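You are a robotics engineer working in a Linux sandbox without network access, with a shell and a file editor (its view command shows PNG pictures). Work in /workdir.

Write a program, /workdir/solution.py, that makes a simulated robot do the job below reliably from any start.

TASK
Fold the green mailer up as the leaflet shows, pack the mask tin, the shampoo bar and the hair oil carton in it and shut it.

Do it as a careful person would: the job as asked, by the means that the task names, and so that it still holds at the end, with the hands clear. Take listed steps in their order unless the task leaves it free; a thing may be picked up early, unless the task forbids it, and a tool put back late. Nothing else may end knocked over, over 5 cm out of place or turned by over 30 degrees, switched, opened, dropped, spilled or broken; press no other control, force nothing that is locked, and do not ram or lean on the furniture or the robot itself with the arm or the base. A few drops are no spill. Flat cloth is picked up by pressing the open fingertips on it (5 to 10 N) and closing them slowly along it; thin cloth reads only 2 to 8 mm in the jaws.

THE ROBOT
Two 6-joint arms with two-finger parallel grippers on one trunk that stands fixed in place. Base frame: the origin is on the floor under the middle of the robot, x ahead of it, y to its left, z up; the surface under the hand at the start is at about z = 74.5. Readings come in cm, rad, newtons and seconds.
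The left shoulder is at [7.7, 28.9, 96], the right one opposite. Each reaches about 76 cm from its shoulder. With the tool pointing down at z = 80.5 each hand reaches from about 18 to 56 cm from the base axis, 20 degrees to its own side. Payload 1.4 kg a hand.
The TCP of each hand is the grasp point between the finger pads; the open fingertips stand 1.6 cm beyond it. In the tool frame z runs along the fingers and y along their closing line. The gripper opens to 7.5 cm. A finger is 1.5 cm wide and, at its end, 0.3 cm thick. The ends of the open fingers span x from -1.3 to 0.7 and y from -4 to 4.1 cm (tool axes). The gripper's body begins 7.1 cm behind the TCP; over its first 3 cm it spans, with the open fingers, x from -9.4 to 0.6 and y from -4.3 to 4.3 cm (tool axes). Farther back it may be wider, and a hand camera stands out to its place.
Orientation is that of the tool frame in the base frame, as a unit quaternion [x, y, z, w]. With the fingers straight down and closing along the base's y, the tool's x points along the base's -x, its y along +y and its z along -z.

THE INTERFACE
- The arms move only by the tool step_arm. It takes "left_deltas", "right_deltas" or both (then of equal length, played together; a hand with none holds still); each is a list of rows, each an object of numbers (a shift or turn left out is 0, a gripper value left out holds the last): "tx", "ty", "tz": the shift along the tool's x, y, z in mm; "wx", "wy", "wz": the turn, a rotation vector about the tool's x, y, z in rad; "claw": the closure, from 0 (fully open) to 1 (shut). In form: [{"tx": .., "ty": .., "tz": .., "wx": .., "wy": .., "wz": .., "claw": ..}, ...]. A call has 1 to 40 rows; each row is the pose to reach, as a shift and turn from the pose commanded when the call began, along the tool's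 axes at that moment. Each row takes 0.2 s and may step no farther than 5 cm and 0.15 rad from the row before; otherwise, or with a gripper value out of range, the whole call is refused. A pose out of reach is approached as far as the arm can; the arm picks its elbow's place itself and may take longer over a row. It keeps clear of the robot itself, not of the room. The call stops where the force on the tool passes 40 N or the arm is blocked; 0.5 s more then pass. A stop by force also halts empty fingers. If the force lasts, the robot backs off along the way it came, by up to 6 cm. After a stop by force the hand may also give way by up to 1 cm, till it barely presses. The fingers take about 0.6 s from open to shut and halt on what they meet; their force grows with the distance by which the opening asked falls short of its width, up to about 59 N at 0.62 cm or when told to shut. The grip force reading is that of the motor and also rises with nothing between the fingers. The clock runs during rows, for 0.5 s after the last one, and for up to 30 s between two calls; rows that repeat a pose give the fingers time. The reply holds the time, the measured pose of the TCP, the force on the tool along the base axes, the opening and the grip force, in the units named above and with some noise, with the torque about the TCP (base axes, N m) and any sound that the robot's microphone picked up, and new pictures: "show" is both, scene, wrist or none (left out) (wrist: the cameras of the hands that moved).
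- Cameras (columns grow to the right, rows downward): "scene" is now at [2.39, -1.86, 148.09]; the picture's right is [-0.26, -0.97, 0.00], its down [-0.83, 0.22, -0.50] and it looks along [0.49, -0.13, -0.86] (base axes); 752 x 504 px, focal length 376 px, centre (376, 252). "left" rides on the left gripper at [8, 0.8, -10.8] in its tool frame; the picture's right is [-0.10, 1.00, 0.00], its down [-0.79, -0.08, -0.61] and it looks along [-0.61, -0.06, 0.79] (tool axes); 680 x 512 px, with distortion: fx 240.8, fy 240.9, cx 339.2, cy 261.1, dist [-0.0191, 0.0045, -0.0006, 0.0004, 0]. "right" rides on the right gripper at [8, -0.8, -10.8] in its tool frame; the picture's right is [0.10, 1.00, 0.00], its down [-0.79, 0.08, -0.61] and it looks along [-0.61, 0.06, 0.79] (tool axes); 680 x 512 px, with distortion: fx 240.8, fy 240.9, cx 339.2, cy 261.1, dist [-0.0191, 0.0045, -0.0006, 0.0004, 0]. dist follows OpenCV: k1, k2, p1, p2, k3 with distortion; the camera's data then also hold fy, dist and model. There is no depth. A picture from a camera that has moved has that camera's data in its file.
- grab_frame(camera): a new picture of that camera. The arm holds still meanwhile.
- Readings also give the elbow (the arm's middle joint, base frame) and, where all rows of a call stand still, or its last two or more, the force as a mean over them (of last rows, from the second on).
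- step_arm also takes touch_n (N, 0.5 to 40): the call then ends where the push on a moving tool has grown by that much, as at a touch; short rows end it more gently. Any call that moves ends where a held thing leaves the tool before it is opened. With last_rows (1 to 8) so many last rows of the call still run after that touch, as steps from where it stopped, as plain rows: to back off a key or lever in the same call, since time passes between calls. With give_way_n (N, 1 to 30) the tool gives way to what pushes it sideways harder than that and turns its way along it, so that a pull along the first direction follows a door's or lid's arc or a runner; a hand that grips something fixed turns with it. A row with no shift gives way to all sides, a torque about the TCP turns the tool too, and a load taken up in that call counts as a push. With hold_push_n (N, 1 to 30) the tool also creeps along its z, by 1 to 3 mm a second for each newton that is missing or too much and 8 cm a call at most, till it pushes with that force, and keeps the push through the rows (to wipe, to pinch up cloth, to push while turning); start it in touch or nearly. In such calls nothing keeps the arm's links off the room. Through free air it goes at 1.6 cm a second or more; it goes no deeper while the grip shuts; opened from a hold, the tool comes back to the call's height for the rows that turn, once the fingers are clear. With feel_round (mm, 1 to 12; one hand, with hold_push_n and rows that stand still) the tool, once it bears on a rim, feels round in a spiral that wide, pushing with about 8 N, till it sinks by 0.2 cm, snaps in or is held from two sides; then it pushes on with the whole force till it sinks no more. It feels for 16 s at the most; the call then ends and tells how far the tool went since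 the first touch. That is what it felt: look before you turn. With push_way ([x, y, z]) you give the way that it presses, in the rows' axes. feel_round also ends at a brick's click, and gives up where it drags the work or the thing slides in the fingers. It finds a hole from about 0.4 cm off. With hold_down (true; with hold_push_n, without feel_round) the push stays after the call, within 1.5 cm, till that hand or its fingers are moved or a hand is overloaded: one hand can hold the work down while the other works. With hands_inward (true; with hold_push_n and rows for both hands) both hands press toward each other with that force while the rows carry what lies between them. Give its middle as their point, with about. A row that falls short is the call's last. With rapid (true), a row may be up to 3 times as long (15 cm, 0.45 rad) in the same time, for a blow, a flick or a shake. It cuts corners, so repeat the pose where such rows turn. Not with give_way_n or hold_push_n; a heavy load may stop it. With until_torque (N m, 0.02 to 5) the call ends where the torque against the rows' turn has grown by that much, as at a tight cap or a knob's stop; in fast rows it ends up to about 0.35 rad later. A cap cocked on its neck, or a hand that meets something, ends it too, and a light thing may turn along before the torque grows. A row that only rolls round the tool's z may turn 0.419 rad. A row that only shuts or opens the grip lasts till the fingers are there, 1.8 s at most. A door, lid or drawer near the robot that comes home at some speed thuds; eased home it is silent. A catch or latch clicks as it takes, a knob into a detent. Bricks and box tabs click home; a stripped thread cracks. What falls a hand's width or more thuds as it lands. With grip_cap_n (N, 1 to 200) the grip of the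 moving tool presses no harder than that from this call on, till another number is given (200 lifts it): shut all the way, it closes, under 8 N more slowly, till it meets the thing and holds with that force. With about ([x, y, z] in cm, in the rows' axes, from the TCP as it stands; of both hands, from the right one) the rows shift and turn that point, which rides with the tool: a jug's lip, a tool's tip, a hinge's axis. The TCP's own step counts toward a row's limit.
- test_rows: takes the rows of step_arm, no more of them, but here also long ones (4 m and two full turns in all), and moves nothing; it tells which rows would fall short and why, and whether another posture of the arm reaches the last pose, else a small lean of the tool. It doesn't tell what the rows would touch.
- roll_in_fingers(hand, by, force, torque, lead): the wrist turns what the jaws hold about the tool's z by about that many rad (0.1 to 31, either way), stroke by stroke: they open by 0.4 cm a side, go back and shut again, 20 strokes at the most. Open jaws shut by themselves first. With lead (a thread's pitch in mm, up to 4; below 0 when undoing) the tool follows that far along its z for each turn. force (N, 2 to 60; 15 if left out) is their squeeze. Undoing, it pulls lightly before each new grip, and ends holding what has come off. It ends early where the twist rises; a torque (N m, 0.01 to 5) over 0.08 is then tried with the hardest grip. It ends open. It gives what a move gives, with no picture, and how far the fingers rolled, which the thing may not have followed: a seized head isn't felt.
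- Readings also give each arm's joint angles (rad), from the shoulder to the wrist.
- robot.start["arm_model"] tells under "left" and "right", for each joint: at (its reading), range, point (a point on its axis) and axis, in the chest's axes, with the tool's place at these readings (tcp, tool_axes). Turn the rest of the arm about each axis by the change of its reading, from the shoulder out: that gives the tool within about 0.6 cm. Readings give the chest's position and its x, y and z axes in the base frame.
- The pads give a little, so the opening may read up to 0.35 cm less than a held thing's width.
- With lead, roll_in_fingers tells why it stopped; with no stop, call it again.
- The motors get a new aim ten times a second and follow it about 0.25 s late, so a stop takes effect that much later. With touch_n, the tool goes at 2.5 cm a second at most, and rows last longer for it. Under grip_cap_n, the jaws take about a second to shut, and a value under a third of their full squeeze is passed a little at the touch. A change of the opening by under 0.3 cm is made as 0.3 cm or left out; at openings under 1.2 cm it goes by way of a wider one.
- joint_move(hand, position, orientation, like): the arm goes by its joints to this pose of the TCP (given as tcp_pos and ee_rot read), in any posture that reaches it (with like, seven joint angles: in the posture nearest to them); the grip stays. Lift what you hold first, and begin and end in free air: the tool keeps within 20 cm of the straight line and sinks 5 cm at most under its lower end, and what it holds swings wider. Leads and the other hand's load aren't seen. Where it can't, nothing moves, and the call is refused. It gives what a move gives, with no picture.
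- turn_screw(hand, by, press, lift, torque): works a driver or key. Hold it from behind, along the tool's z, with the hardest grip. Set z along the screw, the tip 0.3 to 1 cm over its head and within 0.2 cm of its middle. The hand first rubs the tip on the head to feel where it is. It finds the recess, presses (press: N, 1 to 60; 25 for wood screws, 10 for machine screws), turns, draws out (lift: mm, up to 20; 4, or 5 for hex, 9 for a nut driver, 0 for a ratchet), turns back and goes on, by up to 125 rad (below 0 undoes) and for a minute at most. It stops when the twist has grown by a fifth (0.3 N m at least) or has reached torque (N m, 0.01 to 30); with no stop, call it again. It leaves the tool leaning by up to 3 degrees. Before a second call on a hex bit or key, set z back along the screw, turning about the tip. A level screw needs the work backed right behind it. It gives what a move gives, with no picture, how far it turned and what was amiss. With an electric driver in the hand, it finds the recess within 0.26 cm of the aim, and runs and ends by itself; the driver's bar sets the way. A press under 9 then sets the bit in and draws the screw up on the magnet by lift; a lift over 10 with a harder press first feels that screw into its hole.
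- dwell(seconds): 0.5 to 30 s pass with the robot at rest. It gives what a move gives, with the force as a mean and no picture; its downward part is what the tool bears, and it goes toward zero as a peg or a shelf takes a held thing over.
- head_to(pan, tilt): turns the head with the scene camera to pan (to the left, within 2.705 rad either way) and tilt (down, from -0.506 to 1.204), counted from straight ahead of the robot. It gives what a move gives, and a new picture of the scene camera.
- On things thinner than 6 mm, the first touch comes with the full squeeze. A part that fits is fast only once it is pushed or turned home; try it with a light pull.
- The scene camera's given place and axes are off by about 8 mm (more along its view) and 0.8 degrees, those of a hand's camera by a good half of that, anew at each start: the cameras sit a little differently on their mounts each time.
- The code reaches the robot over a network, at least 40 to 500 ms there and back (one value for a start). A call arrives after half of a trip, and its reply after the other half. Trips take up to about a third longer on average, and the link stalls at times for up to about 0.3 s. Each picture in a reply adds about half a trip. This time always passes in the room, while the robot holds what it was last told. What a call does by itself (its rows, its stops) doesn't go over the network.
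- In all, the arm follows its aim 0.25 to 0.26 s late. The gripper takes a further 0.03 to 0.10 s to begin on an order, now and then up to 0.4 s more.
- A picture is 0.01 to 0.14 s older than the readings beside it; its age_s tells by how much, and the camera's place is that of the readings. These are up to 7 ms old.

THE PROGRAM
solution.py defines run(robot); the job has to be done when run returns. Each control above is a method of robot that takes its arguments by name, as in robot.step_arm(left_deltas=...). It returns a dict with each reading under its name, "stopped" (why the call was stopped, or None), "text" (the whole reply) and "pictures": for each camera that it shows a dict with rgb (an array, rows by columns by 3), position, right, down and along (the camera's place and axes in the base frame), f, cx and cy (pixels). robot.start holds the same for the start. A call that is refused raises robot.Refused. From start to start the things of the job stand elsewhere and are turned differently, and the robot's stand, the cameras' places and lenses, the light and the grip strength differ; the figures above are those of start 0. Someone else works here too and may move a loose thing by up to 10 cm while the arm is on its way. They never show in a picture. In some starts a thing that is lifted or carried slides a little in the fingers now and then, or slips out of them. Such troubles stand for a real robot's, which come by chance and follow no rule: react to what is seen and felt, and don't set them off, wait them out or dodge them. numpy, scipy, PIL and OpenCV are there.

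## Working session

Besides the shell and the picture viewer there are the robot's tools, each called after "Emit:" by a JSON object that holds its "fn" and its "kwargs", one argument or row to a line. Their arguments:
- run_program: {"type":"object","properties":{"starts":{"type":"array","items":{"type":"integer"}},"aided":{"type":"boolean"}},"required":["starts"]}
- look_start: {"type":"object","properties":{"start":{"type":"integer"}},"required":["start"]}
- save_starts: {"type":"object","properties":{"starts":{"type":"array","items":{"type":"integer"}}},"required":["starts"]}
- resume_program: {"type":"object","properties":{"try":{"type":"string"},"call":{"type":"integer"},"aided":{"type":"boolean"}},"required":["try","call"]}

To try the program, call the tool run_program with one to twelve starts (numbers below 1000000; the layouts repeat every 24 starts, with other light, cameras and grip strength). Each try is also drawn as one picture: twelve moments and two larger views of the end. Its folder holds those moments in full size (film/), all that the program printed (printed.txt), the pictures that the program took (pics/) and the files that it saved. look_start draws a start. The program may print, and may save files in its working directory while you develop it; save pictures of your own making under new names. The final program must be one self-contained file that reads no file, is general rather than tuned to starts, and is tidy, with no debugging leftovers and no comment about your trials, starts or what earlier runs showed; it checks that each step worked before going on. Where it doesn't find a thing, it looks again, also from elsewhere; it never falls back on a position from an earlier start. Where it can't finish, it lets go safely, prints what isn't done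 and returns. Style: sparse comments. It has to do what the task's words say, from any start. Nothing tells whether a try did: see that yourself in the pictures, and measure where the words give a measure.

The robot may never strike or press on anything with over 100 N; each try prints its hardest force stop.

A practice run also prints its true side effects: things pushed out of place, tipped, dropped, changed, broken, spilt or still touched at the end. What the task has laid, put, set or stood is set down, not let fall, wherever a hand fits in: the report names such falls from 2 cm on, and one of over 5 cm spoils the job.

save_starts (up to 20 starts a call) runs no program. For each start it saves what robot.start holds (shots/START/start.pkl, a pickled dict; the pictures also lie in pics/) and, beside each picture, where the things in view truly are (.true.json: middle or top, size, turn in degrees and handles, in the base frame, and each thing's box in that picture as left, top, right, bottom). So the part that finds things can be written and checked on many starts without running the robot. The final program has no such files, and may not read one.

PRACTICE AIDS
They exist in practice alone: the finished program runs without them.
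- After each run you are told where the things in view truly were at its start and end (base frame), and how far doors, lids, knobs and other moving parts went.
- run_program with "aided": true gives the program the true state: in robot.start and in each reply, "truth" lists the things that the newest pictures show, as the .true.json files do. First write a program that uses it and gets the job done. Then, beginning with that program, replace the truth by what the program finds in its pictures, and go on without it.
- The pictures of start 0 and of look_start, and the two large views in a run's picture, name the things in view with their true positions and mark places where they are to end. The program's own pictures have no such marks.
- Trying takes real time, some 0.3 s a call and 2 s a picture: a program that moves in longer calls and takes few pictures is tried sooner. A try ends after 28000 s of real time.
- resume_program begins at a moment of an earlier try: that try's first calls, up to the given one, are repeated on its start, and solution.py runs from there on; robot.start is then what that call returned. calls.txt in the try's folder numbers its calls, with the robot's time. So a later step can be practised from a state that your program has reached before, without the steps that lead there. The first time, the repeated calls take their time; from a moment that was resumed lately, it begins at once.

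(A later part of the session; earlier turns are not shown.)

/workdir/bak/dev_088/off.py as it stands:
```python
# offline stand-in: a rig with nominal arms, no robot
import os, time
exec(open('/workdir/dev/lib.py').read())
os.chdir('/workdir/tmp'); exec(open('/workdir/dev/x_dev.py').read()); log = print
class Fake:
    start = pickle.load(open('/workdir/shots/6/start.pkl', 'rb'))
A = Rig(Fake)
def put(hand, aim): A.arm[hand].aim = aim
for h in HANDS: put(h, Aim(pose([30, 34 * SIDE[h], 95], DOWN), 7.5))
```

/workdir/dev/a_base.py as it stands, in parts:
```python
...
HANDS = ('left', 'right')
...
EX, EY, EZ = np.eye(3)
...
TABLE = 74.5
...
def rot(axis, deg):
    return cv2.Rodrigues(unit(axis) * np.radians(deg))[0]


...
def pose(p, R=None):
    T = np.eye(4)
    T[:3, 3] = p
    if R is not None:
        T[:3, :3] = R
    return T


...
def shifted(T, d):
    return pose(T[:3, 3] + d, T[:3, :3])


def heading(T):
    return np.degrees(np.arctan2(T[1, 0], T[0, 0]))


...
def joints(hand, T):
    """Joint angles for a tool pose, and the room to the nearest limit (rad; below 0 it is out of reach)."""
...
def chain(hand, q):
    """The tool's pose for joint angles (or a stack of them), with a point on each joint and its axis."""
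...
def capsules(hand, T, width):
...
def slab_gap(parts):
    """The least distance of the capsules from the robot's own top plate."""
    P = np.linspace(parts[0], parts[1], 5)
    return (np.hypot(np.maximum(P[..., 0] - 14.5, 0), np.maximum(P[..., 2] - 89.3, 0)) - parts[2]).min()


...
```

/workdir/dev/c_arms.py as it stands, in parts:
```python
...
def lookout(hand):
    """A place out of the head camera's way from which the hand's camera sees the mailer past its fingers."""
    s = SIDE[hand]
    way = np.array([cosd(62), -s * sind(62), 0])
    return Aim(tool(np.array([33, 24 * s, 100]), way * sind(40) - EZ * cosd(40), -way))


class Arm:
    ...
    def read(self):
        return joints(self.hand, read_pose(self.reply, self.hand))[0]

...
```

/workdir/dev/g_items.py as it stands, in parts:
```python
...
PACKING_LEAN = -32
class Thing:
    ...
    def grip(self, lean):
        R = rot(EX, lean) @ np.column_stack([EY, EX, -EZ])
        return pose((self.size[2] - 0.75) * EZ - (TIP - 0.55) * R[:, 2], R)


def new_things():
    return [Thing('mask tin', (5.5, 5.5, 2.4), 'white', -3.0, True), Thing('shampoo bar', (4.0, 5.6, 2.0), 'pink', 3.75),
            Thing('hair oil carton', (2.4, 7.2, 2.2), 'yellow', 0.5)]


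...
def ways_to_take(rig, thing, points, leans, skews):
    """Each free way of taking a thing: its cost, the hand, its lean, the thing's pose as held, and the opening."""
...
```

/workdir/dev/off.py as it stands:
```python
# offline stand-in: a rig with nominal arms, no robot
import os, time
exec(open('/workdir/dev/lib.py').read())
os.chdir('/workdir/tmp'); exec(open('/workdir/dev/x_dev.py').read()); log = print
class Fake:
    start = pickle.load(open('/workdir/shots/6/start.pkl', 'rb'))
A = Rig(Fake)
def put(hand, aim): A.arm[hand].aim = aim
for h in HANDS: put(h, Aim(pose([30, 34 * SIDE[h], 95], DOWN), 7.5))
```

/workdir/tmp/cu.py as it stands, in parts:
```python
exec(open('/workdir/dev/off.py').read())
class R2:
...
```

```bash
cd /workdir && sed -n 1,50p dev/g_items.py; sed -n 144,194p dev/a_base.py; cat > tmp/r90.py <<'E'
exec(open('/workdir/dev/off.py').read())
A.things=new_things()
for h in HANDS: put(h, lookout(h))
t=A.things[1]; t.T=pose((26.8+0.8,30.7,TABLE),rot(EZ,-121))
for w in ways_to_take(A,t,np.array([[100,0,0.]]),(PACKING_LEAN,),(0,12,-12)):
    T=w[3]@t.grip(w[2]); print(round(w[0],1),w[1],w[2],round(heading(w[3])),w[4], T[:3,2].round(2),T[:3,0].round(2))
    for h in (5,1.8,0):
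        q,room=joints(w[1],shifted(T,h*EZ)); P=capsules(w[1],shifted(T,h*EZ),w[4]); print('   ',q.round(2),round(room,2),'slab',round(slab_gap(P),1), chain(w[1],q)[1][2:5].round(0).tolist())
E
python3 tmp/r90.py
```

```text
# ---------------------------------------------------------------- the three things

PACKING_LEAN = -32


class Thing:
    """A thing to pack. Its frame: origin in the middle of its underside, x the way that the fingers close on it."""

    def __init__(self, name, size, colour, slot, is_round=False):
        self.name, self.size, self.colour, self.round, self.T = name, np.array(size), colour, is_round, None
        self.slot = pose((slot, 0.4, HALF_BOARD), rot(EZ, 180))

    def turns(self):
        return [pose((0, 0, 0), rot(EZ, a)) for a in range(0, 360, 30 if self.round else 180)]

    def outline(self):
        w, d, _ = self.size / 2
        if self.round:
            return np.array([(w * cosd(a), w * sind(a), 0) for a in range(0, 360, 20)])
        return np.array([(w, -d, 0), (w, d, 0), (-w, d, 0), (-w, -d, 0)])

    def cloud(self, T=None):
        rim = along_outline(self.outline(), 0.9)[0]
        return apply(self.T if T is None else T, np.r_[rim + 0.8 * EZ, rim + self.size[2] * EZ, rim / 2 + self.size[2] * EZ])

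    def grip(self, lean):
        R = rot(EX, lean) @ np.column_stack([EY, EX, -EZ])
        return pose((self.size[2] - 0.75) * EZ - (TIP - 0.55) * R[:, 2], R)


def new_things():
    return [Thing('mask tin', (5.5, 5.5, 2.4), 'white', -3.0, True), Thing('shampoo bar', (4.0, 5.6, 2.0), 'pink', 3.75),
            Thing('hair oil carton', (2.4, 7.2, 2.2), 'yellow', 0.5)]


def hulls(mask):
    filled = np.zeros(mask.shape, np.uint8)
    joined = cv2.morphologyEx(mask.astype(np.uint8), cv2.MORPH_CLOSE, np.ones((11, 11)))
    for contour in cv2.findContours(joined, cv2.RETR_EXTERNAL, cv2.CHAIN_APPROX_SIMPLE)[0]:
        if len(contour) > 3 and max(cv2.boundingRect(contour)[2:]) < 200:
            cv2.fillConvexPoly(filled, cv2.convexHull(contour), 1)
    return filled > 0


def colour_votes(view, colour):
    """For each pixel: 1 for a thing's own colour, a half for its label, 0 for what is dark and -1 for the rest."""
    red, blue, light = np.moveaxis(view.tones, -1, 0)
    white = (red + blue + 0.2 * np.minimum(light, 0) < -0.17) & (red > -0.32) & (red < -0.03) & (light > -0.7)
    kg = np.array([0, 1.4, 1.0, 0.45, 0.4, 0.7])
    return np.array([np.cross(kg[i:] @ (centres[i:] - p[i]), -0.0981 * EZ) @ axes[i] for i in range(6)])


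def capsules(hand, T, width):
    _, p, axes = chain(hand, joints(hand, T)[0])
    up, w, camera = axes[4] * SIDE[hand], width / 2, [8, 0.8 * SIDE[hand], -10.8]
    in_tool = [([-4.4, 0, -10], [-4.4, 0, -17], 3.3), (camera, camera, 2.2), (camera, [-2, 0, -12.3], 0.8),
               ([-8, -3, -8], [-8, 3, -8], 1.6), ([-0.8, -3, -8], [-0.8, 3, -8], 1.6)]
    for s in (1, -1):
        in_tool += [([-8, 3 * s, -8], [-0.8, 3 * s, -8], 1.6), ([-8, s * (w + 1.4), -5.8], [-0.8, s * (w + 1.4), -5], 1.5),
                    ([0, s * w, 1.2], [-0.5, s * (w + 1.2), -4], 0.7), ([-0.3, s * w, 1], [-5, s * (w + 1.2), -4], 0.7)]
    parts = [(*apply(T, [a, b]), r) for a, b, r in in_tool]
    parts += [(p[4], p[4] + 7 * up, 3.8), (p[3] - 1.5 * axes[3], p[3] + 1.5 * axes[3], 4), (p[2], p[3], 4)]
    return [np.array(column) for column in zip(*parts)]


def arm_gap(one, two):
    """The least distance between two sets of capsules."""
    a, u, b, v = one[0][:, None], (one[1] - one[0])[:, None], two[0][None], (two[1] - two[0])[None]
    uu, vv, uv = (u * u).sum(-1) + 1e-9, (v * v).sum(-1) + 1e-9, (u * v).sum(-1)
    ur, vr = (u * (a - b)).sum(-1), (v * (a - b)).sum(-1)
    s = np.clip((uv * vr - ur * vv) / (uu * vv - uv * uv + 1e-9), 0, 1)
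    t = np.clip((uv * s + vr) / vv, 0, 1)
    s = np.clip((uv * t - ur) / uu, 0, 1)
    return (np.linalg.norm(a - b + u * s[..., None] - v * t[..., None], axis=-1) - one[2][:, None] - two[2][None]).min()


def gripper_gaps(T, width, points):
    """The distance of each point from a gripper's wedge-shaped fingers and its body."""
    x, y, z = apply(inv(T), points).T
    side = np.abs(y) - width / 2
    ramp = z - np.interp(x, [-9.4, -8, -6, -4, -2, -0.55], [-5.1, -4.8, -3.7, -2, 0, TIP])
    flare = side - np.interp(z, [-4, -2, 0, TIP], [2.7, 1.5, 0.6, 0.2])
    fingers = np.max([z - TIP, -7.1 - z, x - 0.55, -9.4 - x, 0.7 * ramp, -side, 0.9 * flare], axis=0)
    return np.minimum(fingers, np.max([z + 7.1, -10.1 - z, x - 0.6, -9.4 - x, np.abs(y) - 4.3], axis=0))


def point_gaps(T, width, parts, points):
    a, b, r = (column[[0, 1, 2, -3, -2, -1]] for column in parts)
    u, d = b - a, points[:, None] - a
    s = np.clip((d * u).sum(-1) / ((u * u).sum(-1) + 1e-9), 0, 1)
    return np.minimum(gripper_gaps(T, width, points), (np.linalg.norm(d - s[..., None] * u, axis=-1) - r).min(1))


def slab_gap(parts):
    """The least distance of the capsules from the robot's own top plate."""
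    P = np.linspace(parts[0], parts[1], 5)
    return (np.hypot(np.maximum(P[..., 0] - 14.5, 0), np.maximum(P[..., 2] - 89.3, 0)) - parts[2]).min()

Traceback (most recent call last):
  File "/workdir/tmp/r90.py", line 5, in <module>
    for w in ways_to_take(A,t,np.array([[100,0,0.]]),(PACKING_LEAN,),(0,12,-12)):
             ~~~~~~~~~~~~^^^^^^^^^^^^^^^^^^^^^^^^^^^^^^^^^^^^^^^^^^^^^^^^^^^^^^^
  File "/workdir/dev/g_items.py", line 128, in ways_to_take
    room = grip_room(rig, hand, start @ thing.grip(lean), width, points, 5)
  File "/workdir/dev/g_items.py", line 109, in grip_room
    other = rig.arm[OTHER[hand]].parts()
  File "/workdir/dev/c_arms.py", line 83, in parts
    return capsules(self.hand, self.aim.T, self.aim.width)
  File "/workdir/dev/a_base.py", line 150, in capsules
    up, w, camera = axes[4] * SIDE[hand], width / 2, [8, 0.8 * SIDE[hand], -10.8]
                                          ~~~~~~^~~
TypeError: unsupported operand type(s) for /: 'NoneType' and 'int'
```

```bash
cd /workdir; ls; wc -l dev/[a-w]_*.py; cat dev/j_job.py
```

```text
bak
dev
dry
lg
mk.sh
mkfinal.sh
pics
runs
shots
sm
solution.py
start0
tmp
   220 dev/a_base.py
   101 dev/b_mailer.py
   177 dev/b_view.py
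   193 dev/b_watch.py
   343 dev/c_arms.py
   113 dev/d_calib.py
    97 dev/e_arrange.py
   401 dev/f_fold.py
   264 dev/g_items.py
   106 dev/h_lid.py
   160 dev/j_job.py
  2175 total


# ---------------------------------------------------------------- the job

EAR_SET = 76


class Job:
    """The steps in the leaflet's order, each tried until the cameras show that it has worked."""

    def __init__(self, robot):
        self.rig, self.box = Rig(robot), None
        self.things = self.rig.things = new_things()

    def get_ready(self):
        rig = self.rig
        rig.move(4, **{hand: [aside(hand)] for hand in HANDS})
        for pan, tilt in (0, 1.05), (0, 1.05), (0, 0.95), (0.25, 1), (-0.25, 1):
            rig.note(rig.robot.head_to(pan=pan, tilt=tilt))
            M = calibrate(rig)
            if M is not None:
                self.box, rig.table = Mailer(M), Table(rig.look('scene'), M)
                return
        raise Trouble('the flat mailer is not to be seen')

    def find_things(self, things):
        """Looks for the things from where the hands are, and then from elsewhere."""
        rig, table, views = self.rig, self.rig.table, []
        low, high = np.array([table.front, table.right]) + 4, np.array([table.back + 6, min(table.left, 60)]) - 4
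        for station in (None, overhead, aside, lookout):
            if station:
                rig.park(self.box, station=station)
            views += [rig.look(camera) for camera in ('scene',) + HANDS]
            found = [(thing, locate(thing, views, (low + high) / 2, (high - low) / 2)) for thing in things]
            for thing, T in found:
                thing.T = thing.T if T is None else T
                thing.T = shifted(T, 0.3 * EZ) if T is not None and in_mailer(self.box, thing) else thing.T
            things = [thing for thing, T in found if T is None]
            if not things:
                return
        raise Trouble(f'the {things[0].name} is not to be seen')

    def let_go(self):
        """Sets down what is carried, takes the load off both hands, opens them a little and draws them back."""
        rig = self.rig
        with suppress(Trouble):
            rig.set_load_down()
        busy = [arm for arm in rig.arm.values() if not near(arm.aim.T, lookout(arm.hand).T, 1, 5)]
        for arm in busy:
            with suppress(Trouble):
                rig.go(arm.hand, Aim(arm.at(), min(7.5, arm.width() + 1.5)), grip=200)
        for arm in busy:
            T, other = arm.aim.T, rig.arm[OTHER[arm.hand]].parts()
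            for way in (-8 * T[:3, 2], -4 * T[:3, 2] + 4 * EZ, 6 * EZ, 4 * SIDE[arm.hand] * EY):
                aim = Aim(shifted(T, way))
                parts = capsules(arm.hand, aim.T, arm.aim.width)
                keeps_off = rig.wall_gap(parts) > 0 and arm_gap(parts, other) > min(2, arm_gap(arm.parts(), other))
                if arm.room(aim) > 0.02 and keeps_off:
                    with suppress(Trouble):
                        rig.go(arm.hand, aim, step=1.2)
                    break

    def look(self):
        """Parks the hands and finds the mailer, from elsewhere if need be."""
        for station in (lookout, overhead, aside):
            try:
                self.rig.park(self.box, station=station)
                self.box = observe(self.rig, self.box)
                return
            except Trouble:
                self.let_go()
        raise Trouble('the mailer is not to be seen')

    def attempt(self, what, step, args, check):
        """Tries a step once, and then takes a fresh look with the hands clear."""
        failed = False
        try:
            self.box = step(self.rig, self.box, *args) or self.box
        except Trouble as trouble:
            print(f'Trying to {what}: {trouble}.')
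            failed = True
            self.let_go()
            with suppress(Moved):
                self.box = observe(self.rig, self.box)
        self.look()
        if check:
            check(failed)

    def until(self, what, done, step, *args, tries=4, place=None, check=None):
        """Repeats a step, with the mailer in its place, until it is done."""
        for _ in range(tries):
            if done():
                return
            if place is not None and self.box.angle['lid'] < LID_UP and not near(self.box.M, place, 2.2, 5):
                self.bring(place)
            self.attempt(what, step, args, check)
        if not done():
            raise Trouble(f'it was not possible to {what}')

    def bring(self, place):
        self.until('bring the mailer to its place', lambda: near(self.box.M, place, 1.6, 3.5), move_mailer, place, tries=9)

    def folded(self, least, *names):
        return lambda: all(self.box.angle[name] > least for name in names)

    def clear_table(self):
        for _ in range(2):
            self.find_things(self.things)
            areas = swept_areas(self.box.M, self.rig.table)
            for thing in sorted(self.things, key=lambda thing: -abs(thing.T[1, 3])):
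                self.until(f'set the {thing.name} aside', lambda: distance_from(areas, apply(thing.T, thing.outline())).min() > 1,
                           set_aside, thing, areas, tries=6, check=lambda failed: failed and self.find_things([thing]))

    def fold_tray(self):
        until, folded, (across, facing) = self.until, self.folded, work_places(self.rig.table)
        until('lift the front wall', lambda: folded(28, 'front')() or folded(25, 'back')(),
              lift_front_wall, tries=10, place=across)
        until('fold the back wall up', lambda: folded(62, 'back')() or folded(50, 'front', 'back')(),
              fold_back_wall, place=across)
        until('fold the front wall up', folded(50, 'front'), stand_front_wall)
        for s in (-1, 1):
            until('fold the ears in', folded(EAR_SET, ('back ear', s), ('front ear', s)), fold_ears, s, place=facing)
        for s in (-1, 1):
            until('roll a side wall in', lambda: self.box.locked(s) and self.rig.clicks >= 2, fold_side, s, tries=6, place=facing)

    def pack(self):
        def in_place(thing):
            x, y, _ = apply(inv(self.box.M @ thing.slot), thing.T[:3, 3])
            return abs(x) < 2.6 and abs(y) < 1.6

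        def check(failed):
            view = self.rig.look('scene')
            lost = [other for other in self.things
                    if (in_mailer(self.box, other) and not seen_inside(other, view)) or (failed and other is thing)]
            if lost:
                self.find_things(lost)
        for thing in self.things:
            self.until(f'pack the {thing.name}', lambda: in_place(thing), pack, thing,
                       tries=6, place=work_places(self.rig.table)[1], check=check)

    def shut(self):
        until, folded, facing = self.until, self.folded, work_places(self.rig.table)[1]
        for s in (1, -1):
            until('fold a wing of the lid in', folded(87, ('wing', s)), fold_wing, s, place=facing)
        until('fold the tuck flap in', folded(45, 'tuck'), fold_tuck, place=facing)
        until('shut the lid', folded(86, 'lid'), close_lid, place=facing)


def run(robot):
    job = Job(robot)
    steps = [('find the mailer', job.get_ready), ('clear the table', job.clear_table), ('fold the mailer up', job.fold_tray),
             ('pack the things', job.pack), ('shut the mailer', job.shut)]
    for k, (_, step) in enumerate(steps):
        try:
            step()
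        except Exception as trouble:
            job.let_go()
            print(f'Stopped: {trouble}. Not done: ' + ', '.join(what for what, _ in steps[k:]) + '.')
            return
    print('The mailer is folded, packed and shut.')
```

```bash
cd /workdir; cat dev/f_fold.py
```

```text
# ---------------------------------------------------------------- front and back wall, the lid lying to the left

def leaning(box, tip, away, tilt, width=0.0, finger=0, push=(0, 0, 0), turn=0):
    """An aim given in the mailer's frame, the hand leaning toward `away`; with finger = 1, the
    fingertip on that side is on the point."""
    spin = rot(EZ, turn)
    z, camera = spin @ -(away * sind(tilt) + EZ * cosd(tilt)), spin @ -EX
    y = finger * width / 2 * np.sign(np.cross(z, camera) @ away)
    return Aim(box.M @ tool(np.array(tip, float), z, camera, y), width, box.M[:3, :3] @ np.array(push, float), (0, y, TIP))


class Swing:
    """The places that a wall passes as it rises about its crease from lying along `out`."""

    def __init__(self, hinge, out):
        self.hinge, self.out = np.array(hinge, float), out

    def normal(self, angle):
        return EZ * cosd(angle) - self.out * sind(angle)

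    def at(self, angle, radius, behind=0.0):
        return self.hinge + radius * (self.out * cosd(angle) + EZ * sind(angle)) - behind * self.normal(angle)


FRONT, BASE, BACK = Swing((3, -5.65, 0), -EY), Swing((3, 5.65, 0), -EY), Swing((0, 5.65, 0), EY)


def raised(aim, height):
    return aim.but(T=shifted(aim.T, height * EZ), push=(0, 0, 0))


def lift_off(rig, hand, height=6):
    aim = rig.arm[hand].aim
    rig.go(hand, raised(aim, 0), raised(aim, height))


def bear_down(rig, hand, box, aim, push):
    rig.go(hand, raised(aim, 1.5))
    rig.go(hand, aim, aim.but(push=box.M[:3, :3] @ push), step=0.7)


def prise_up(rig, box, top=37, force=10):
    """Butts the flat front wall's edge and carries it up by friction, until the back crease keeps a bend."""
    def butt(angle, radius, push=0, lift=0):
        push = push * (EY * cosd(angle) - EZ * sind(angle)) + lift * BASE.normal(angle)
        return leaning(box, BASE.at(angle, radius), -EY, 10, 1.5, 1, push, turn=20)
    rig.go('right', raised(butt(0, 18.35), 0.7))
    rig.go('right', butt(0, 18.35), butt(0, 18.35, 0, -5), butt(0, 17.35, 4, -5), butt(0, 17.35, force, -5), step=0.7)
    rig.go('right', *[butt(a, 17.35, force, 1) for a in np.linspace(0, top, 5)], step=0.7)
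    rig.go('right', butt(top - 10, 17.35, force / 2), butt(top - 20, 17.35, 2), butt(top - 20, 20), step=0.7)
    return box.folded({'back': 11})


def lift_front_wall(rig, box):
    """Tips the blank by pressing its bent back wall flat, gets a finger under the front wall and lifts that half way."""
    def ramp(tip, width=2.5, push=(0, 0, 0)):
        return leaning(box, tip, -EY, 35, width, 1, push)
    on_back, on_base = (leaning(box, (3, y, 0.3), EY, 36) for y in (10, 3))
    rig.travel('right', ramp(FRONT.at(20, 10)), box)
    confirm(rig, 'right', box)
    rig.travel('left', raised(on_back, 5), box)
    bear_down(rig, 'left', box, on_back, (0, -3, -18))
    if box.angle['back'] + box.angle['front'] / 3 < 7:
        box = prise_up(rig, box)
    box = observe(rig, box.folded({'base': box.angle['back']}))
    edge = box.point('front', 3, -11.95)
    if edge[2] < 1.2:
        raise Trouble('the front wall has not risen')
    tip = edge + (0, 1.3, -min(1.7, edge[2] - 0.4))
    rig.go('right', ramp(tip - 3.5 * EY, 6), ramp(tip, 6), step=1.2)
    lift_off(rig, 'left', 4)
    bear_down(rig, 'left', box, on_base, (0, -3, -19))
    rig.go('right', *[ramp(FRONT.at(a, 5, 0.15), push=4.5 * FRONT.normal(a)) for a in (30, 45, 60, 75, 88)], step=0.7)
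    rig.go('right', ramp(FRONT.at(60, 5, 0.15)), ramp(FRONT.at(35, 8.5)), ramp(FRONT.at(60, 12)), step=1.5)
    lift_off(rig, 'left')
    return box.folded({'front': 40})


def fold_back_wall(rig, box, top=136):
    """Tips the blank by its front wall to get a hand under the lid, then holds the base and folds the back wall over."""
    front, back, hold = box.angle['front'], box.angle['back'], leaning(box, (0, -1.5, 0.3), -EY, 52)

    def wedge(tip, tilt=60, push=(0, 0, 0)):
        return leaning(box, tip, EY, tilt, push=push)

    def presser(angle, behind=-0.3, push=0):
        return leaning(box, FRONT.at(angle, 4.8, behind) - 0.5 * EX, -EY, 10, push=(0, 0, -push))

    def finger(a, force):
        return wedge(BACK.at(a, 5.2, 0.45), np.interp(a, [60, 120], [60, 35]), force * BACK.normal(a))
    if back < 25:
        rig.travel('right', presser(front + 25, -3), box)
        confirm(rig, 'right', box)
        rig.travel('left', wedge((0, 30.7, 1)), box)
        rig.go('right', presser(front + 10), *[presser(a, push=2) for a in np.linspace(front, 0, 4)], presser(0, push=8), step=1)
        rig.go('left', wedge((0, 17, 1)), step=1.5)
        rig.go('right', presser(0), presser(front / 2), presser(front + 15), presser(front + 25, -3), step=1.2)
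        rig.go('right', raised(hold, 4))
    else:
        rig.travel('left', wedge((0, 13, 1)), box)
        rig.travel('right', raised(hold, 4), box)
    rig.go('right', hold, hold.but(push=box.M[:3, :3] @ (0, 3, -18)), step=0.8)
    rig.go('left', wedge((0, 11.5, 1)), *[finger(a, 1.5 + a / 30) for a in np.linspace(30, top, 9)], step=1)
    rig.wait(8)
    rig.go('left', *[finger(a, max(0, (a - 75) / 11)) for a in np.linspace(top, 62, 6)], wedge((0, 16, 5), 55), step=1.5)
    lift_off(rig, 'right', 8)
    return box.folded({'base': 0, 'back': 76, 'front': min(front, 32)})


def pinching(box, x, slant, camera, width=0.0, push=0, radius=2.6):
    """An aim with the fingers on both sides of the front wall, the hand slanting along it toward +x."""
    tip, up = box.point('front', x, -5.65 - radius), box.frames()['front'][:3, :3] @ -EY
    return Aim(box.M @ tool(tip, -(up * cosd(slant) + EX * sind(slant)), camera * EX), width, (0, 0, -push))


def stand_front_wall(rig, box, top=104):
    """Takes the half-raised front wall between the fingers and rolls it up about its crease."""
    low = max(box.angle['front'], 42)

    def grip(angle, width=0.0, push=0, radius=2.6):
        return pinching(box.folded({'front': angle}), -3, 0, -1, width, push, radius)
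    rig.travel('right', grip(low, 4, radius=8.5), box)
    confirm(rig, 'right', box)
    rig.go('right', grip(low, 4), step=1.5)
    rig.go('right', grip(low + 8, 2, 1), grip(low + 14, 0, 4), step=0.6)
    rig.go('right', *[grip(a, 0, 7) for a in np.linspace(low + 14, top, 6)], step=1)
    rig.wait(6)
    rig.go('right', *[grip(a, 0, 3) for a in np.linspace(top, 62, 5)], grip(62, 3), grip(62, 3, radius=9), step=1.2)
    return box.folded({'front': 59})


def take_front_wall(rig, hand, box, grip, push=0):
    rig.travel(hand, pinching(box, *grip, 2.4, radius=8.5), box)
    confirm(rig, hand, box)
    rig.go(hand, pinching(box, *grip, 2.4), step=1.5)
    rig.go(hand, pinching(box, *grip), pinching(box, *grip, push=push), step=0.7)
    if not 0.1 < rig.arm[hand].width() < 0.5:
        raise Trouble('the front wall is not between the fingers')


def leave_front_wall(rig, hand, box, grip):
    rig.go(hand, pinching(box, *grip), pinching(box, *grip, 2.4), step=0.7)
    rig.go(hand, pinching(box, *grip, 2.4, radius=9), step=1.5)


def shift_mailer(rig, box, goal):
    """Slides the mailer by its front wall as far toward a pose as one grip allows."""
    stages, best = [Mailer(blend(box.M, goal, s), box.angle) for s in np.linspace(0, 1, 13)], (1, 0)
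    for hand, slant, camera in product(HANDS, (0, -30, 30), (1, -1)):
        grip, arm, rooms = (3 * np.sign(slant or SIDE[hand]), slant, camera), rig.arm[hand], []
        for stage in stages:
            aim = pinching(stage, *grip)
            parts, room = capsules(hand, aim.T, 2.4), min(arm.room(aim), arm.room(pinching(stage, *grip, radius=9)))
            lid = stage.cloud(['lid', 'tuck', ('wing', 1), ('wing', -1)])
            if room < 0.12 or rig.wall_gap(parts) < 2.5 or point_gaps(aim.T, 2.4, parts, lid).min() < 2:
                break
            rooms.append(room)
        if (len(rooms), min(rooms, default=0)) > best[:2]:
            best = len(rooms), min(rooms), hand, grip
    if best[0] < 2:
        raise Trouble('no hand can move the mailer')
    count, _, hand, grip = best
    take_front_wall(rig, hand, box, grip)
    rig.go(hand, *[pinching(stage, *grip) for stage in stages[:count]], step=1.2)
    leave_front_wall(rig, hand, stages[count - 1], grip)
    return stages[count - 1]


def move_mailer(rig, box, goal):
    return (slide_blank if box.angle['front'] < 20 else shift_mailer)(rig, box, goal)


# ---------------------------------------------------------------- the ends, the front wall facing the robot
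# An end is told by s: 1 is the right one, -1 the left one.

def end_hand(s):
    return 'right' if s > 0 else 'left'


def roll_front_wall(rig, box, s, angle, push):
    stages = [box.folded({'front': a}) for a in np.linspace(box.angle['front'], angle, 4)]
    rig.go(end_hand(s), *[pinching(stage, 4 * s, 40 * s, s, push=push) for stage in stages], step=1)
    return stages[-1]


def hold_front_wall(rig, box, s, angle=86, push=10):
    take_front_wall(rig, end_hand(s), box, (4 * s, 40 * s, s), 3)
    return roll_front_wall(rig, box, s, angle, push)


def release_front_wall(rig, box, s, angle):
    box = roll_front_wall(rig, box, s, angle, 3)
    leave_front_wall(rig, end_hand(s), box, (4 * s, 40 * s, s))
    return box


def touching(box, name, spot, R, force=0.0, off=0.0, width=0.0, finger=0):
    """An aim that brings a fingertip of the hand, oriented R, as near to a spot on a panel's outer face as it can come."""
    frame, point = box.frames()[name], (0, finger * (width / 2 + 0.1), TIP)
    normal, cover = frame[:3, 2], apply(frame, COVER[name])
    T = pose(apply(frame, (*spot, -0.4)) - R @ point, R)
    while gripper_gaps(T, width, cover).min() < HALF_BOARD:
        T = shifted(T, -0.05 * normal)
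    return Aim(box.M @ shifted(T, -off * normal), width, box.M[:3, :3] @ normal * force, point)


def slanted(s, azimuth, tilt, roll):
    """A hand's orientation at the end s: leaning out (azimuth 0) or to the front (90),
    with the camera below it (roll 0) or round to the side."""
    away = np.array([s * cosd(azimuth), -sind(azimuth), 0])
    z = -(away * sind(tilt) + EZ * cosd(tilt))
    return tool(np.zeros(3), z, rot(z, s * roll) @ (away * cosd(tilt) - EZ * sind(tilt)))[:3, :3]


def fold_ear(rig, box, name, top=150):
    (kind, s), hand = name, end_hand(name[1])

    def finger(a, force=0, off=0):
        if kind == 'back ear':
            R = slanted(s, np.interp(a, [0, 120], [0, 45]), 55, 90)
        else:
            R = slanted(s, np.interp(a, [0, 60], [20, 0]), 47, 0)
        return touching(box.folded({name: a}), name, (13.9 * s, 8.8 if kind == 'back ear' else -8.8), R, force, off)
    rig.travel(hand, finger(box.angle[name], off=1), box)
    rig.go(hand, *[finger(a, 1.5 + a / 100 if kind == 'back ear' else 1.1 + a / 250)
                   for a in np.linspace(box.angle[name], top, 11)], step=1)
    rig.wait(5)
    rig.go(hand, *[finger(a) for a in np.linspace(top, 68, 6)], finger(68, off=1.5), step=1.5)
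    return box.folded({name: 85})


def fold_ears(rig, box, s):
    """Folds both ears at an end well past square, while the other hand holds the front wall."""
    rest = box.angle['front']
    box = observe(rig, hold_front_wall(rig, box, -s))
    for name in ('back ear', s), ('front ear', s):
        if box.angle[name] < EAR_SET:
            box = fold_ear(rig, box, name)
    rig.park(box, end_hand(s))
    return release_front_wall(rig, box, -s, max(rest, 64))


def side_hand(s, out, forward):
    """A hand's orientation at the end s, closing across the side wall and leaning outward and to the front."""
    return rot(EX, forward) @ rot(EY, s * out) @ np.column_stack([-EY, -EX, -EZ])


def along_fingers(box, tip, R, width=0.0, back=0.0, push=0):
    return Aim(box.M @ pose(np.array(tip) - (TIP + back) * R[:, 2], R), width, (0, 0, -push))


def on_side(box, s, width=0.0, back=0.0):
    """An aim with the fingers on both sides of the ears or the wall at the end s."""
    return along_fingers(box, (9.5 * s, 0.6, 1.0), side_hand(s, 0, 36), width, back)


def clamp_walls(rig, box, s):
    """Stands the front and back wall upright and leaves the hand at the other end clamping both ears there."""
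    hand, holder = end_hand(s), end_hand(-s)

    def on_ear(a, width=0.0, back=0.0):
        tip = box.folded({'back': a}).point(('back ear', s), 12.4 * s, 9)
        return along_fingers(box, tip, rot(EX, a - 90) @ side_hand(s, 0, 38), width, back)
    start = box.angle['back']
    rig.travel(hand, on_ear(start, 3, 6), box)
    confirm(rig, hand, box)
    rig.go(hand, on_ear(start, 3), on_ear(start), step=1)
    rig.go(hand, *[on_ear(a) for a in np.linspace(start, 90, 5)], step=0.7)
    box = observe(rig, box.folded({'back': 88}))
    rig.travel(holder, on_side(box, -s, 3.4, 8), box)
    rig.go(holder, on_side(box, -s, 3.4), step=1.2)
    rig.settle(holder)
    rig.go(holder, on_side(box, -s), step=0.7, grip=6)
    rig.go(hand, rig.arm[hand].aim.but(width=3), on_ear(90, 3, 7), step=1.2)
    box = hold_front_wall(rig, box, s, 90, 6)
    rig.go(holder, rig.arm[holder].aim, grip=200)
    return release_front_wall(rig, box, s, 87)


def side_finger(box, s, outer, upper, force=0.0):
    """The leading finger on the inner wall at a stage of rolling the side over."""
    turned, stage = outer + 2 * upper, box.folded({('outer', s): outer, ('top', s): upper, ('inner', s): upper})
    R = side_hand(s, np.interp(turned, [30, 110, 180], [58, 32, 0]), np.interp(turned, [20, 100], [0, 40]))
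    width = np.interp(turned, [110, 170], [0, 7.3])
    if turned > 180:
        spread = 9.97 - s * stage.point(('inner', s), 21.7 * s, -0.5, -0.4)[0]
        width = np.clip(spread + np.interp(turned, [180, 220], [1.5, 0.25]), 0, 7.3)
    return touching(stage, ('inner', s), (21.7 * s, -0.5), R, force, 0, width, s)


def roll_side(rig, box, s):
    """Gets a finger under the side flap while the other hand tips the mailer, and rolls the flap up and over the ears."""
    hand, holder = end_hand(s), end_hand(-s)
    hold, edge = rig.arm[holder].aim, np.array([-9.82 * s, 0, -HALF_BOARD])
    tipped = box.M @ pose(edge, rot(EY, -4 * s)) @ pose(-edge) @ inv(box.M)

    def wedge(x, z):
        return along_fingers(box, (x * s, -0.5, z), side_hand(s, 58, 0))
    rig.travel(hand, wedge(25, 1.5), box)
    rig.move(1, **{hand: [wedge(24.5, 0.5)], holder: [hold.but(T=tipped @ hold.T, push=(0, 0, 0))]})
    rig.go(hand, wedge(21.8, 0.6), side_finger(box, s, 11, 6), step=1)
    rig.go(holder, hold.but(T=inv(tipped) @ hold.T, push=(0, 0, -8)), step=0.5)
    rig.go(hand, *[side_finger(box, s, a, 12, 1.6) for a in np.linspace(20, 90, 8)], step=1)
    rig.go(holder, hold.but(push=(0, 0, -8)), step=0.5)
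    observe(rig, box.folded({('outer', s): 90, ('top', s): 12, ('inner', s): 12}))
    rig.go(hand, *[side_finger(box, s, 90, b, np.interp(b, [20, 55, 75], [3, 3.5, 1]))
                   for b in (20, 28, 36, 45, 52, 60, 66, 72, 78)], step=0.7)


def curl(box, s):
    return (box.angle['top', s] + box.angle['inner', s]) / 2


def roll_curled_side(rig, box, s):
    """Rolls a side flap in that has sprung open again, with one finger behind its outer wall and one on its inner wall."""
    def fingers(outer, upper, force=0.0):
        stage = box.folded({('outer', s): outer, ('top', s): upper, ('inner', s): upper})
        span = stage.point(('inner', s), 21.3 * s, -0.5, -0.4) - stage.point(('outer', s), 14.2 * s, -0.5, -0.3)
        R = side_hand(s, np.clip(np.degrees(np.arctan2(span[2], -s * span[0])), 0, 70), np.interp(outer, [40, 90], [15, 40]))
        aim = touching(stage, ('inner', s), (21.3 * s, -0.5), R, force, 0, min(abs(span @ R[:, 1]), 7.3), s)
        return aim.but(push=aim.push + box.M[:3, :3] @ stage.normal(('outer', s)) * (outer - start) / 16)
    start, bend = box.angle['outer', s], min(curl(box, s), 70)
    first = fingers(start, bend)
    rig.travel(end_hand(s), first.but(T=shifted(first.T, -4.5 * first.T[:3, 2]), width=7.5), box)
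    rig.go(end_hand(s), *[fingers(a, bend) for a in np.linspace(start, 90, 6)],
           *[fingers(90, b, 1) for b in np.linspace(bend, 78, 6)[1:]], step=0.7)


def astride(box, s, z, width, force=0, y=-3.6):
    """An aim with the fingers on both sides of the rolled wall at the end s, and the gripper's heel at the height z."""
    R, heel, x = side_hand(s, 0, 46), np.array([0.6, 0, -7.1]), 9.3 - 0.3 * max(0, width - 1.3)
    return Aim(box.M @ pose(np.array([x * s, y, z]) - R @ heel, R), width, (0, 0, -force), heel)


def press_home(rig, box, s):
    with suppress(Stopped):
        rig.go(end_hand(s), astride(box, s, 6.9, 1.5, 21), step=0.4)
    rig.go(end_hand(s), astride(box, s, 7, 2.2), astride(box, s, 7.6, 2.2), step=0.7)


def lock_side(rig, box, s):
    """Squeezes the rolled wall, leans the gripper's heel on it and eases the grip, until both tabs click into their slots."""
    hand, force, seated = end_hand(s), 12, False
    rig.go(hand, astride(box, s, 8, 3.2, y=-5), astride(box, s, 8, 3.2), step=0.7)
    for _ in range(9):
        try:
            if not seated:
                rig.go(hand, astride(box, s, 7.3, 3.2), step=0.7)
                rig.go(hand, astride(box, s, 7.3, 0), step=0.4)
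                if not 0.55 < rig.arm[hand].width() < 3:
                    raise Trouble('the rolled wall is not between the fingers')
            rig.go(hand, astride(box, s, 6.9, 0, force), step=0.4)
            rig.go(hand, astride(box, s, 6.9, 1.3, force), step=0.4)
            force, seated = min(force + 4, 22), True
        except Stopped:
            seated = False
        if rig.clicks >= 2:
            break
    press_home(rig, box, s)
    if rig.clicks < 2:
        raise Trouble('the tabs have not clicked into their slots')
    return box.folded({(name, s): 90 for name in ('outer', 'top', 'inner', 'front ear', 'back ear')})


def hold_far_end(rig, box, s):
    """Has the other hand grip its end of the mailer, so that the front and back wall stay upright."""
    holder = end_hand(-s)
    if box.locked(-s):
        rig.travel(holder, on_side(box, -s, 3, 8), box)
        confirm(rig, holder, box)
        rig.go(holder, on_side(box, -s, 3), step=1.2)
        rig.go(holder, on_side(box, -s), step=0.7)
        return observe(rig, box)
    box = observe(rig, clamp_walls(rig, box, s))
    if box.angle['back'] < 85 or box.angle['front'] < 83:
        raise Trouble('the walls do not stand upright')
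    return box


def fold_side(rig, box, s):
    """Rolls one side over its ears, unless it already hangs there, and locks it, while the other hand holds the far end."""
    hand, holder, hanging = end_hand(s), end_hand(-s), box.angle['outer', s] > 70
    by_front_wall = box.angle['outer', s] > 25 and not box.locked(-s)
    box = observe(rig, hold_front_wall(rig, box, -s, 89)) if by_front_wall else hold_far_end(rig, box, s)
    if hanging:
        box = box.folded({('outer', s): 90, ('top', s): 70, ('inner', s): 105})
        rig.travel(hand, on_side(box, s, 3.2, 9), box)
    else:
        rig.clicks = 0
        (roll_curled_side if curl(box, s) > 25 else roll_side)(rig, box, s)
    box = lock_side(rig, box, s)
    if box.locked(-s):
        rig.go(holder, on_side(box, -s, 2.2), astride(box, -s, 7.6, 2.2), step=0.7)
        press_home(rig, box, -s)
    rig.go(hand, on_side(box, s, 2.6), on_side(box, s, 2.6, 9), step=1.2)
    if by_front_wall:
        return release_front_wall(rig, box, -s, 88)
    rig.go(holder, on_side(box, -s, 2.6), on_side(box, -s, 2.6, 9), step=1.2)
    return box
```

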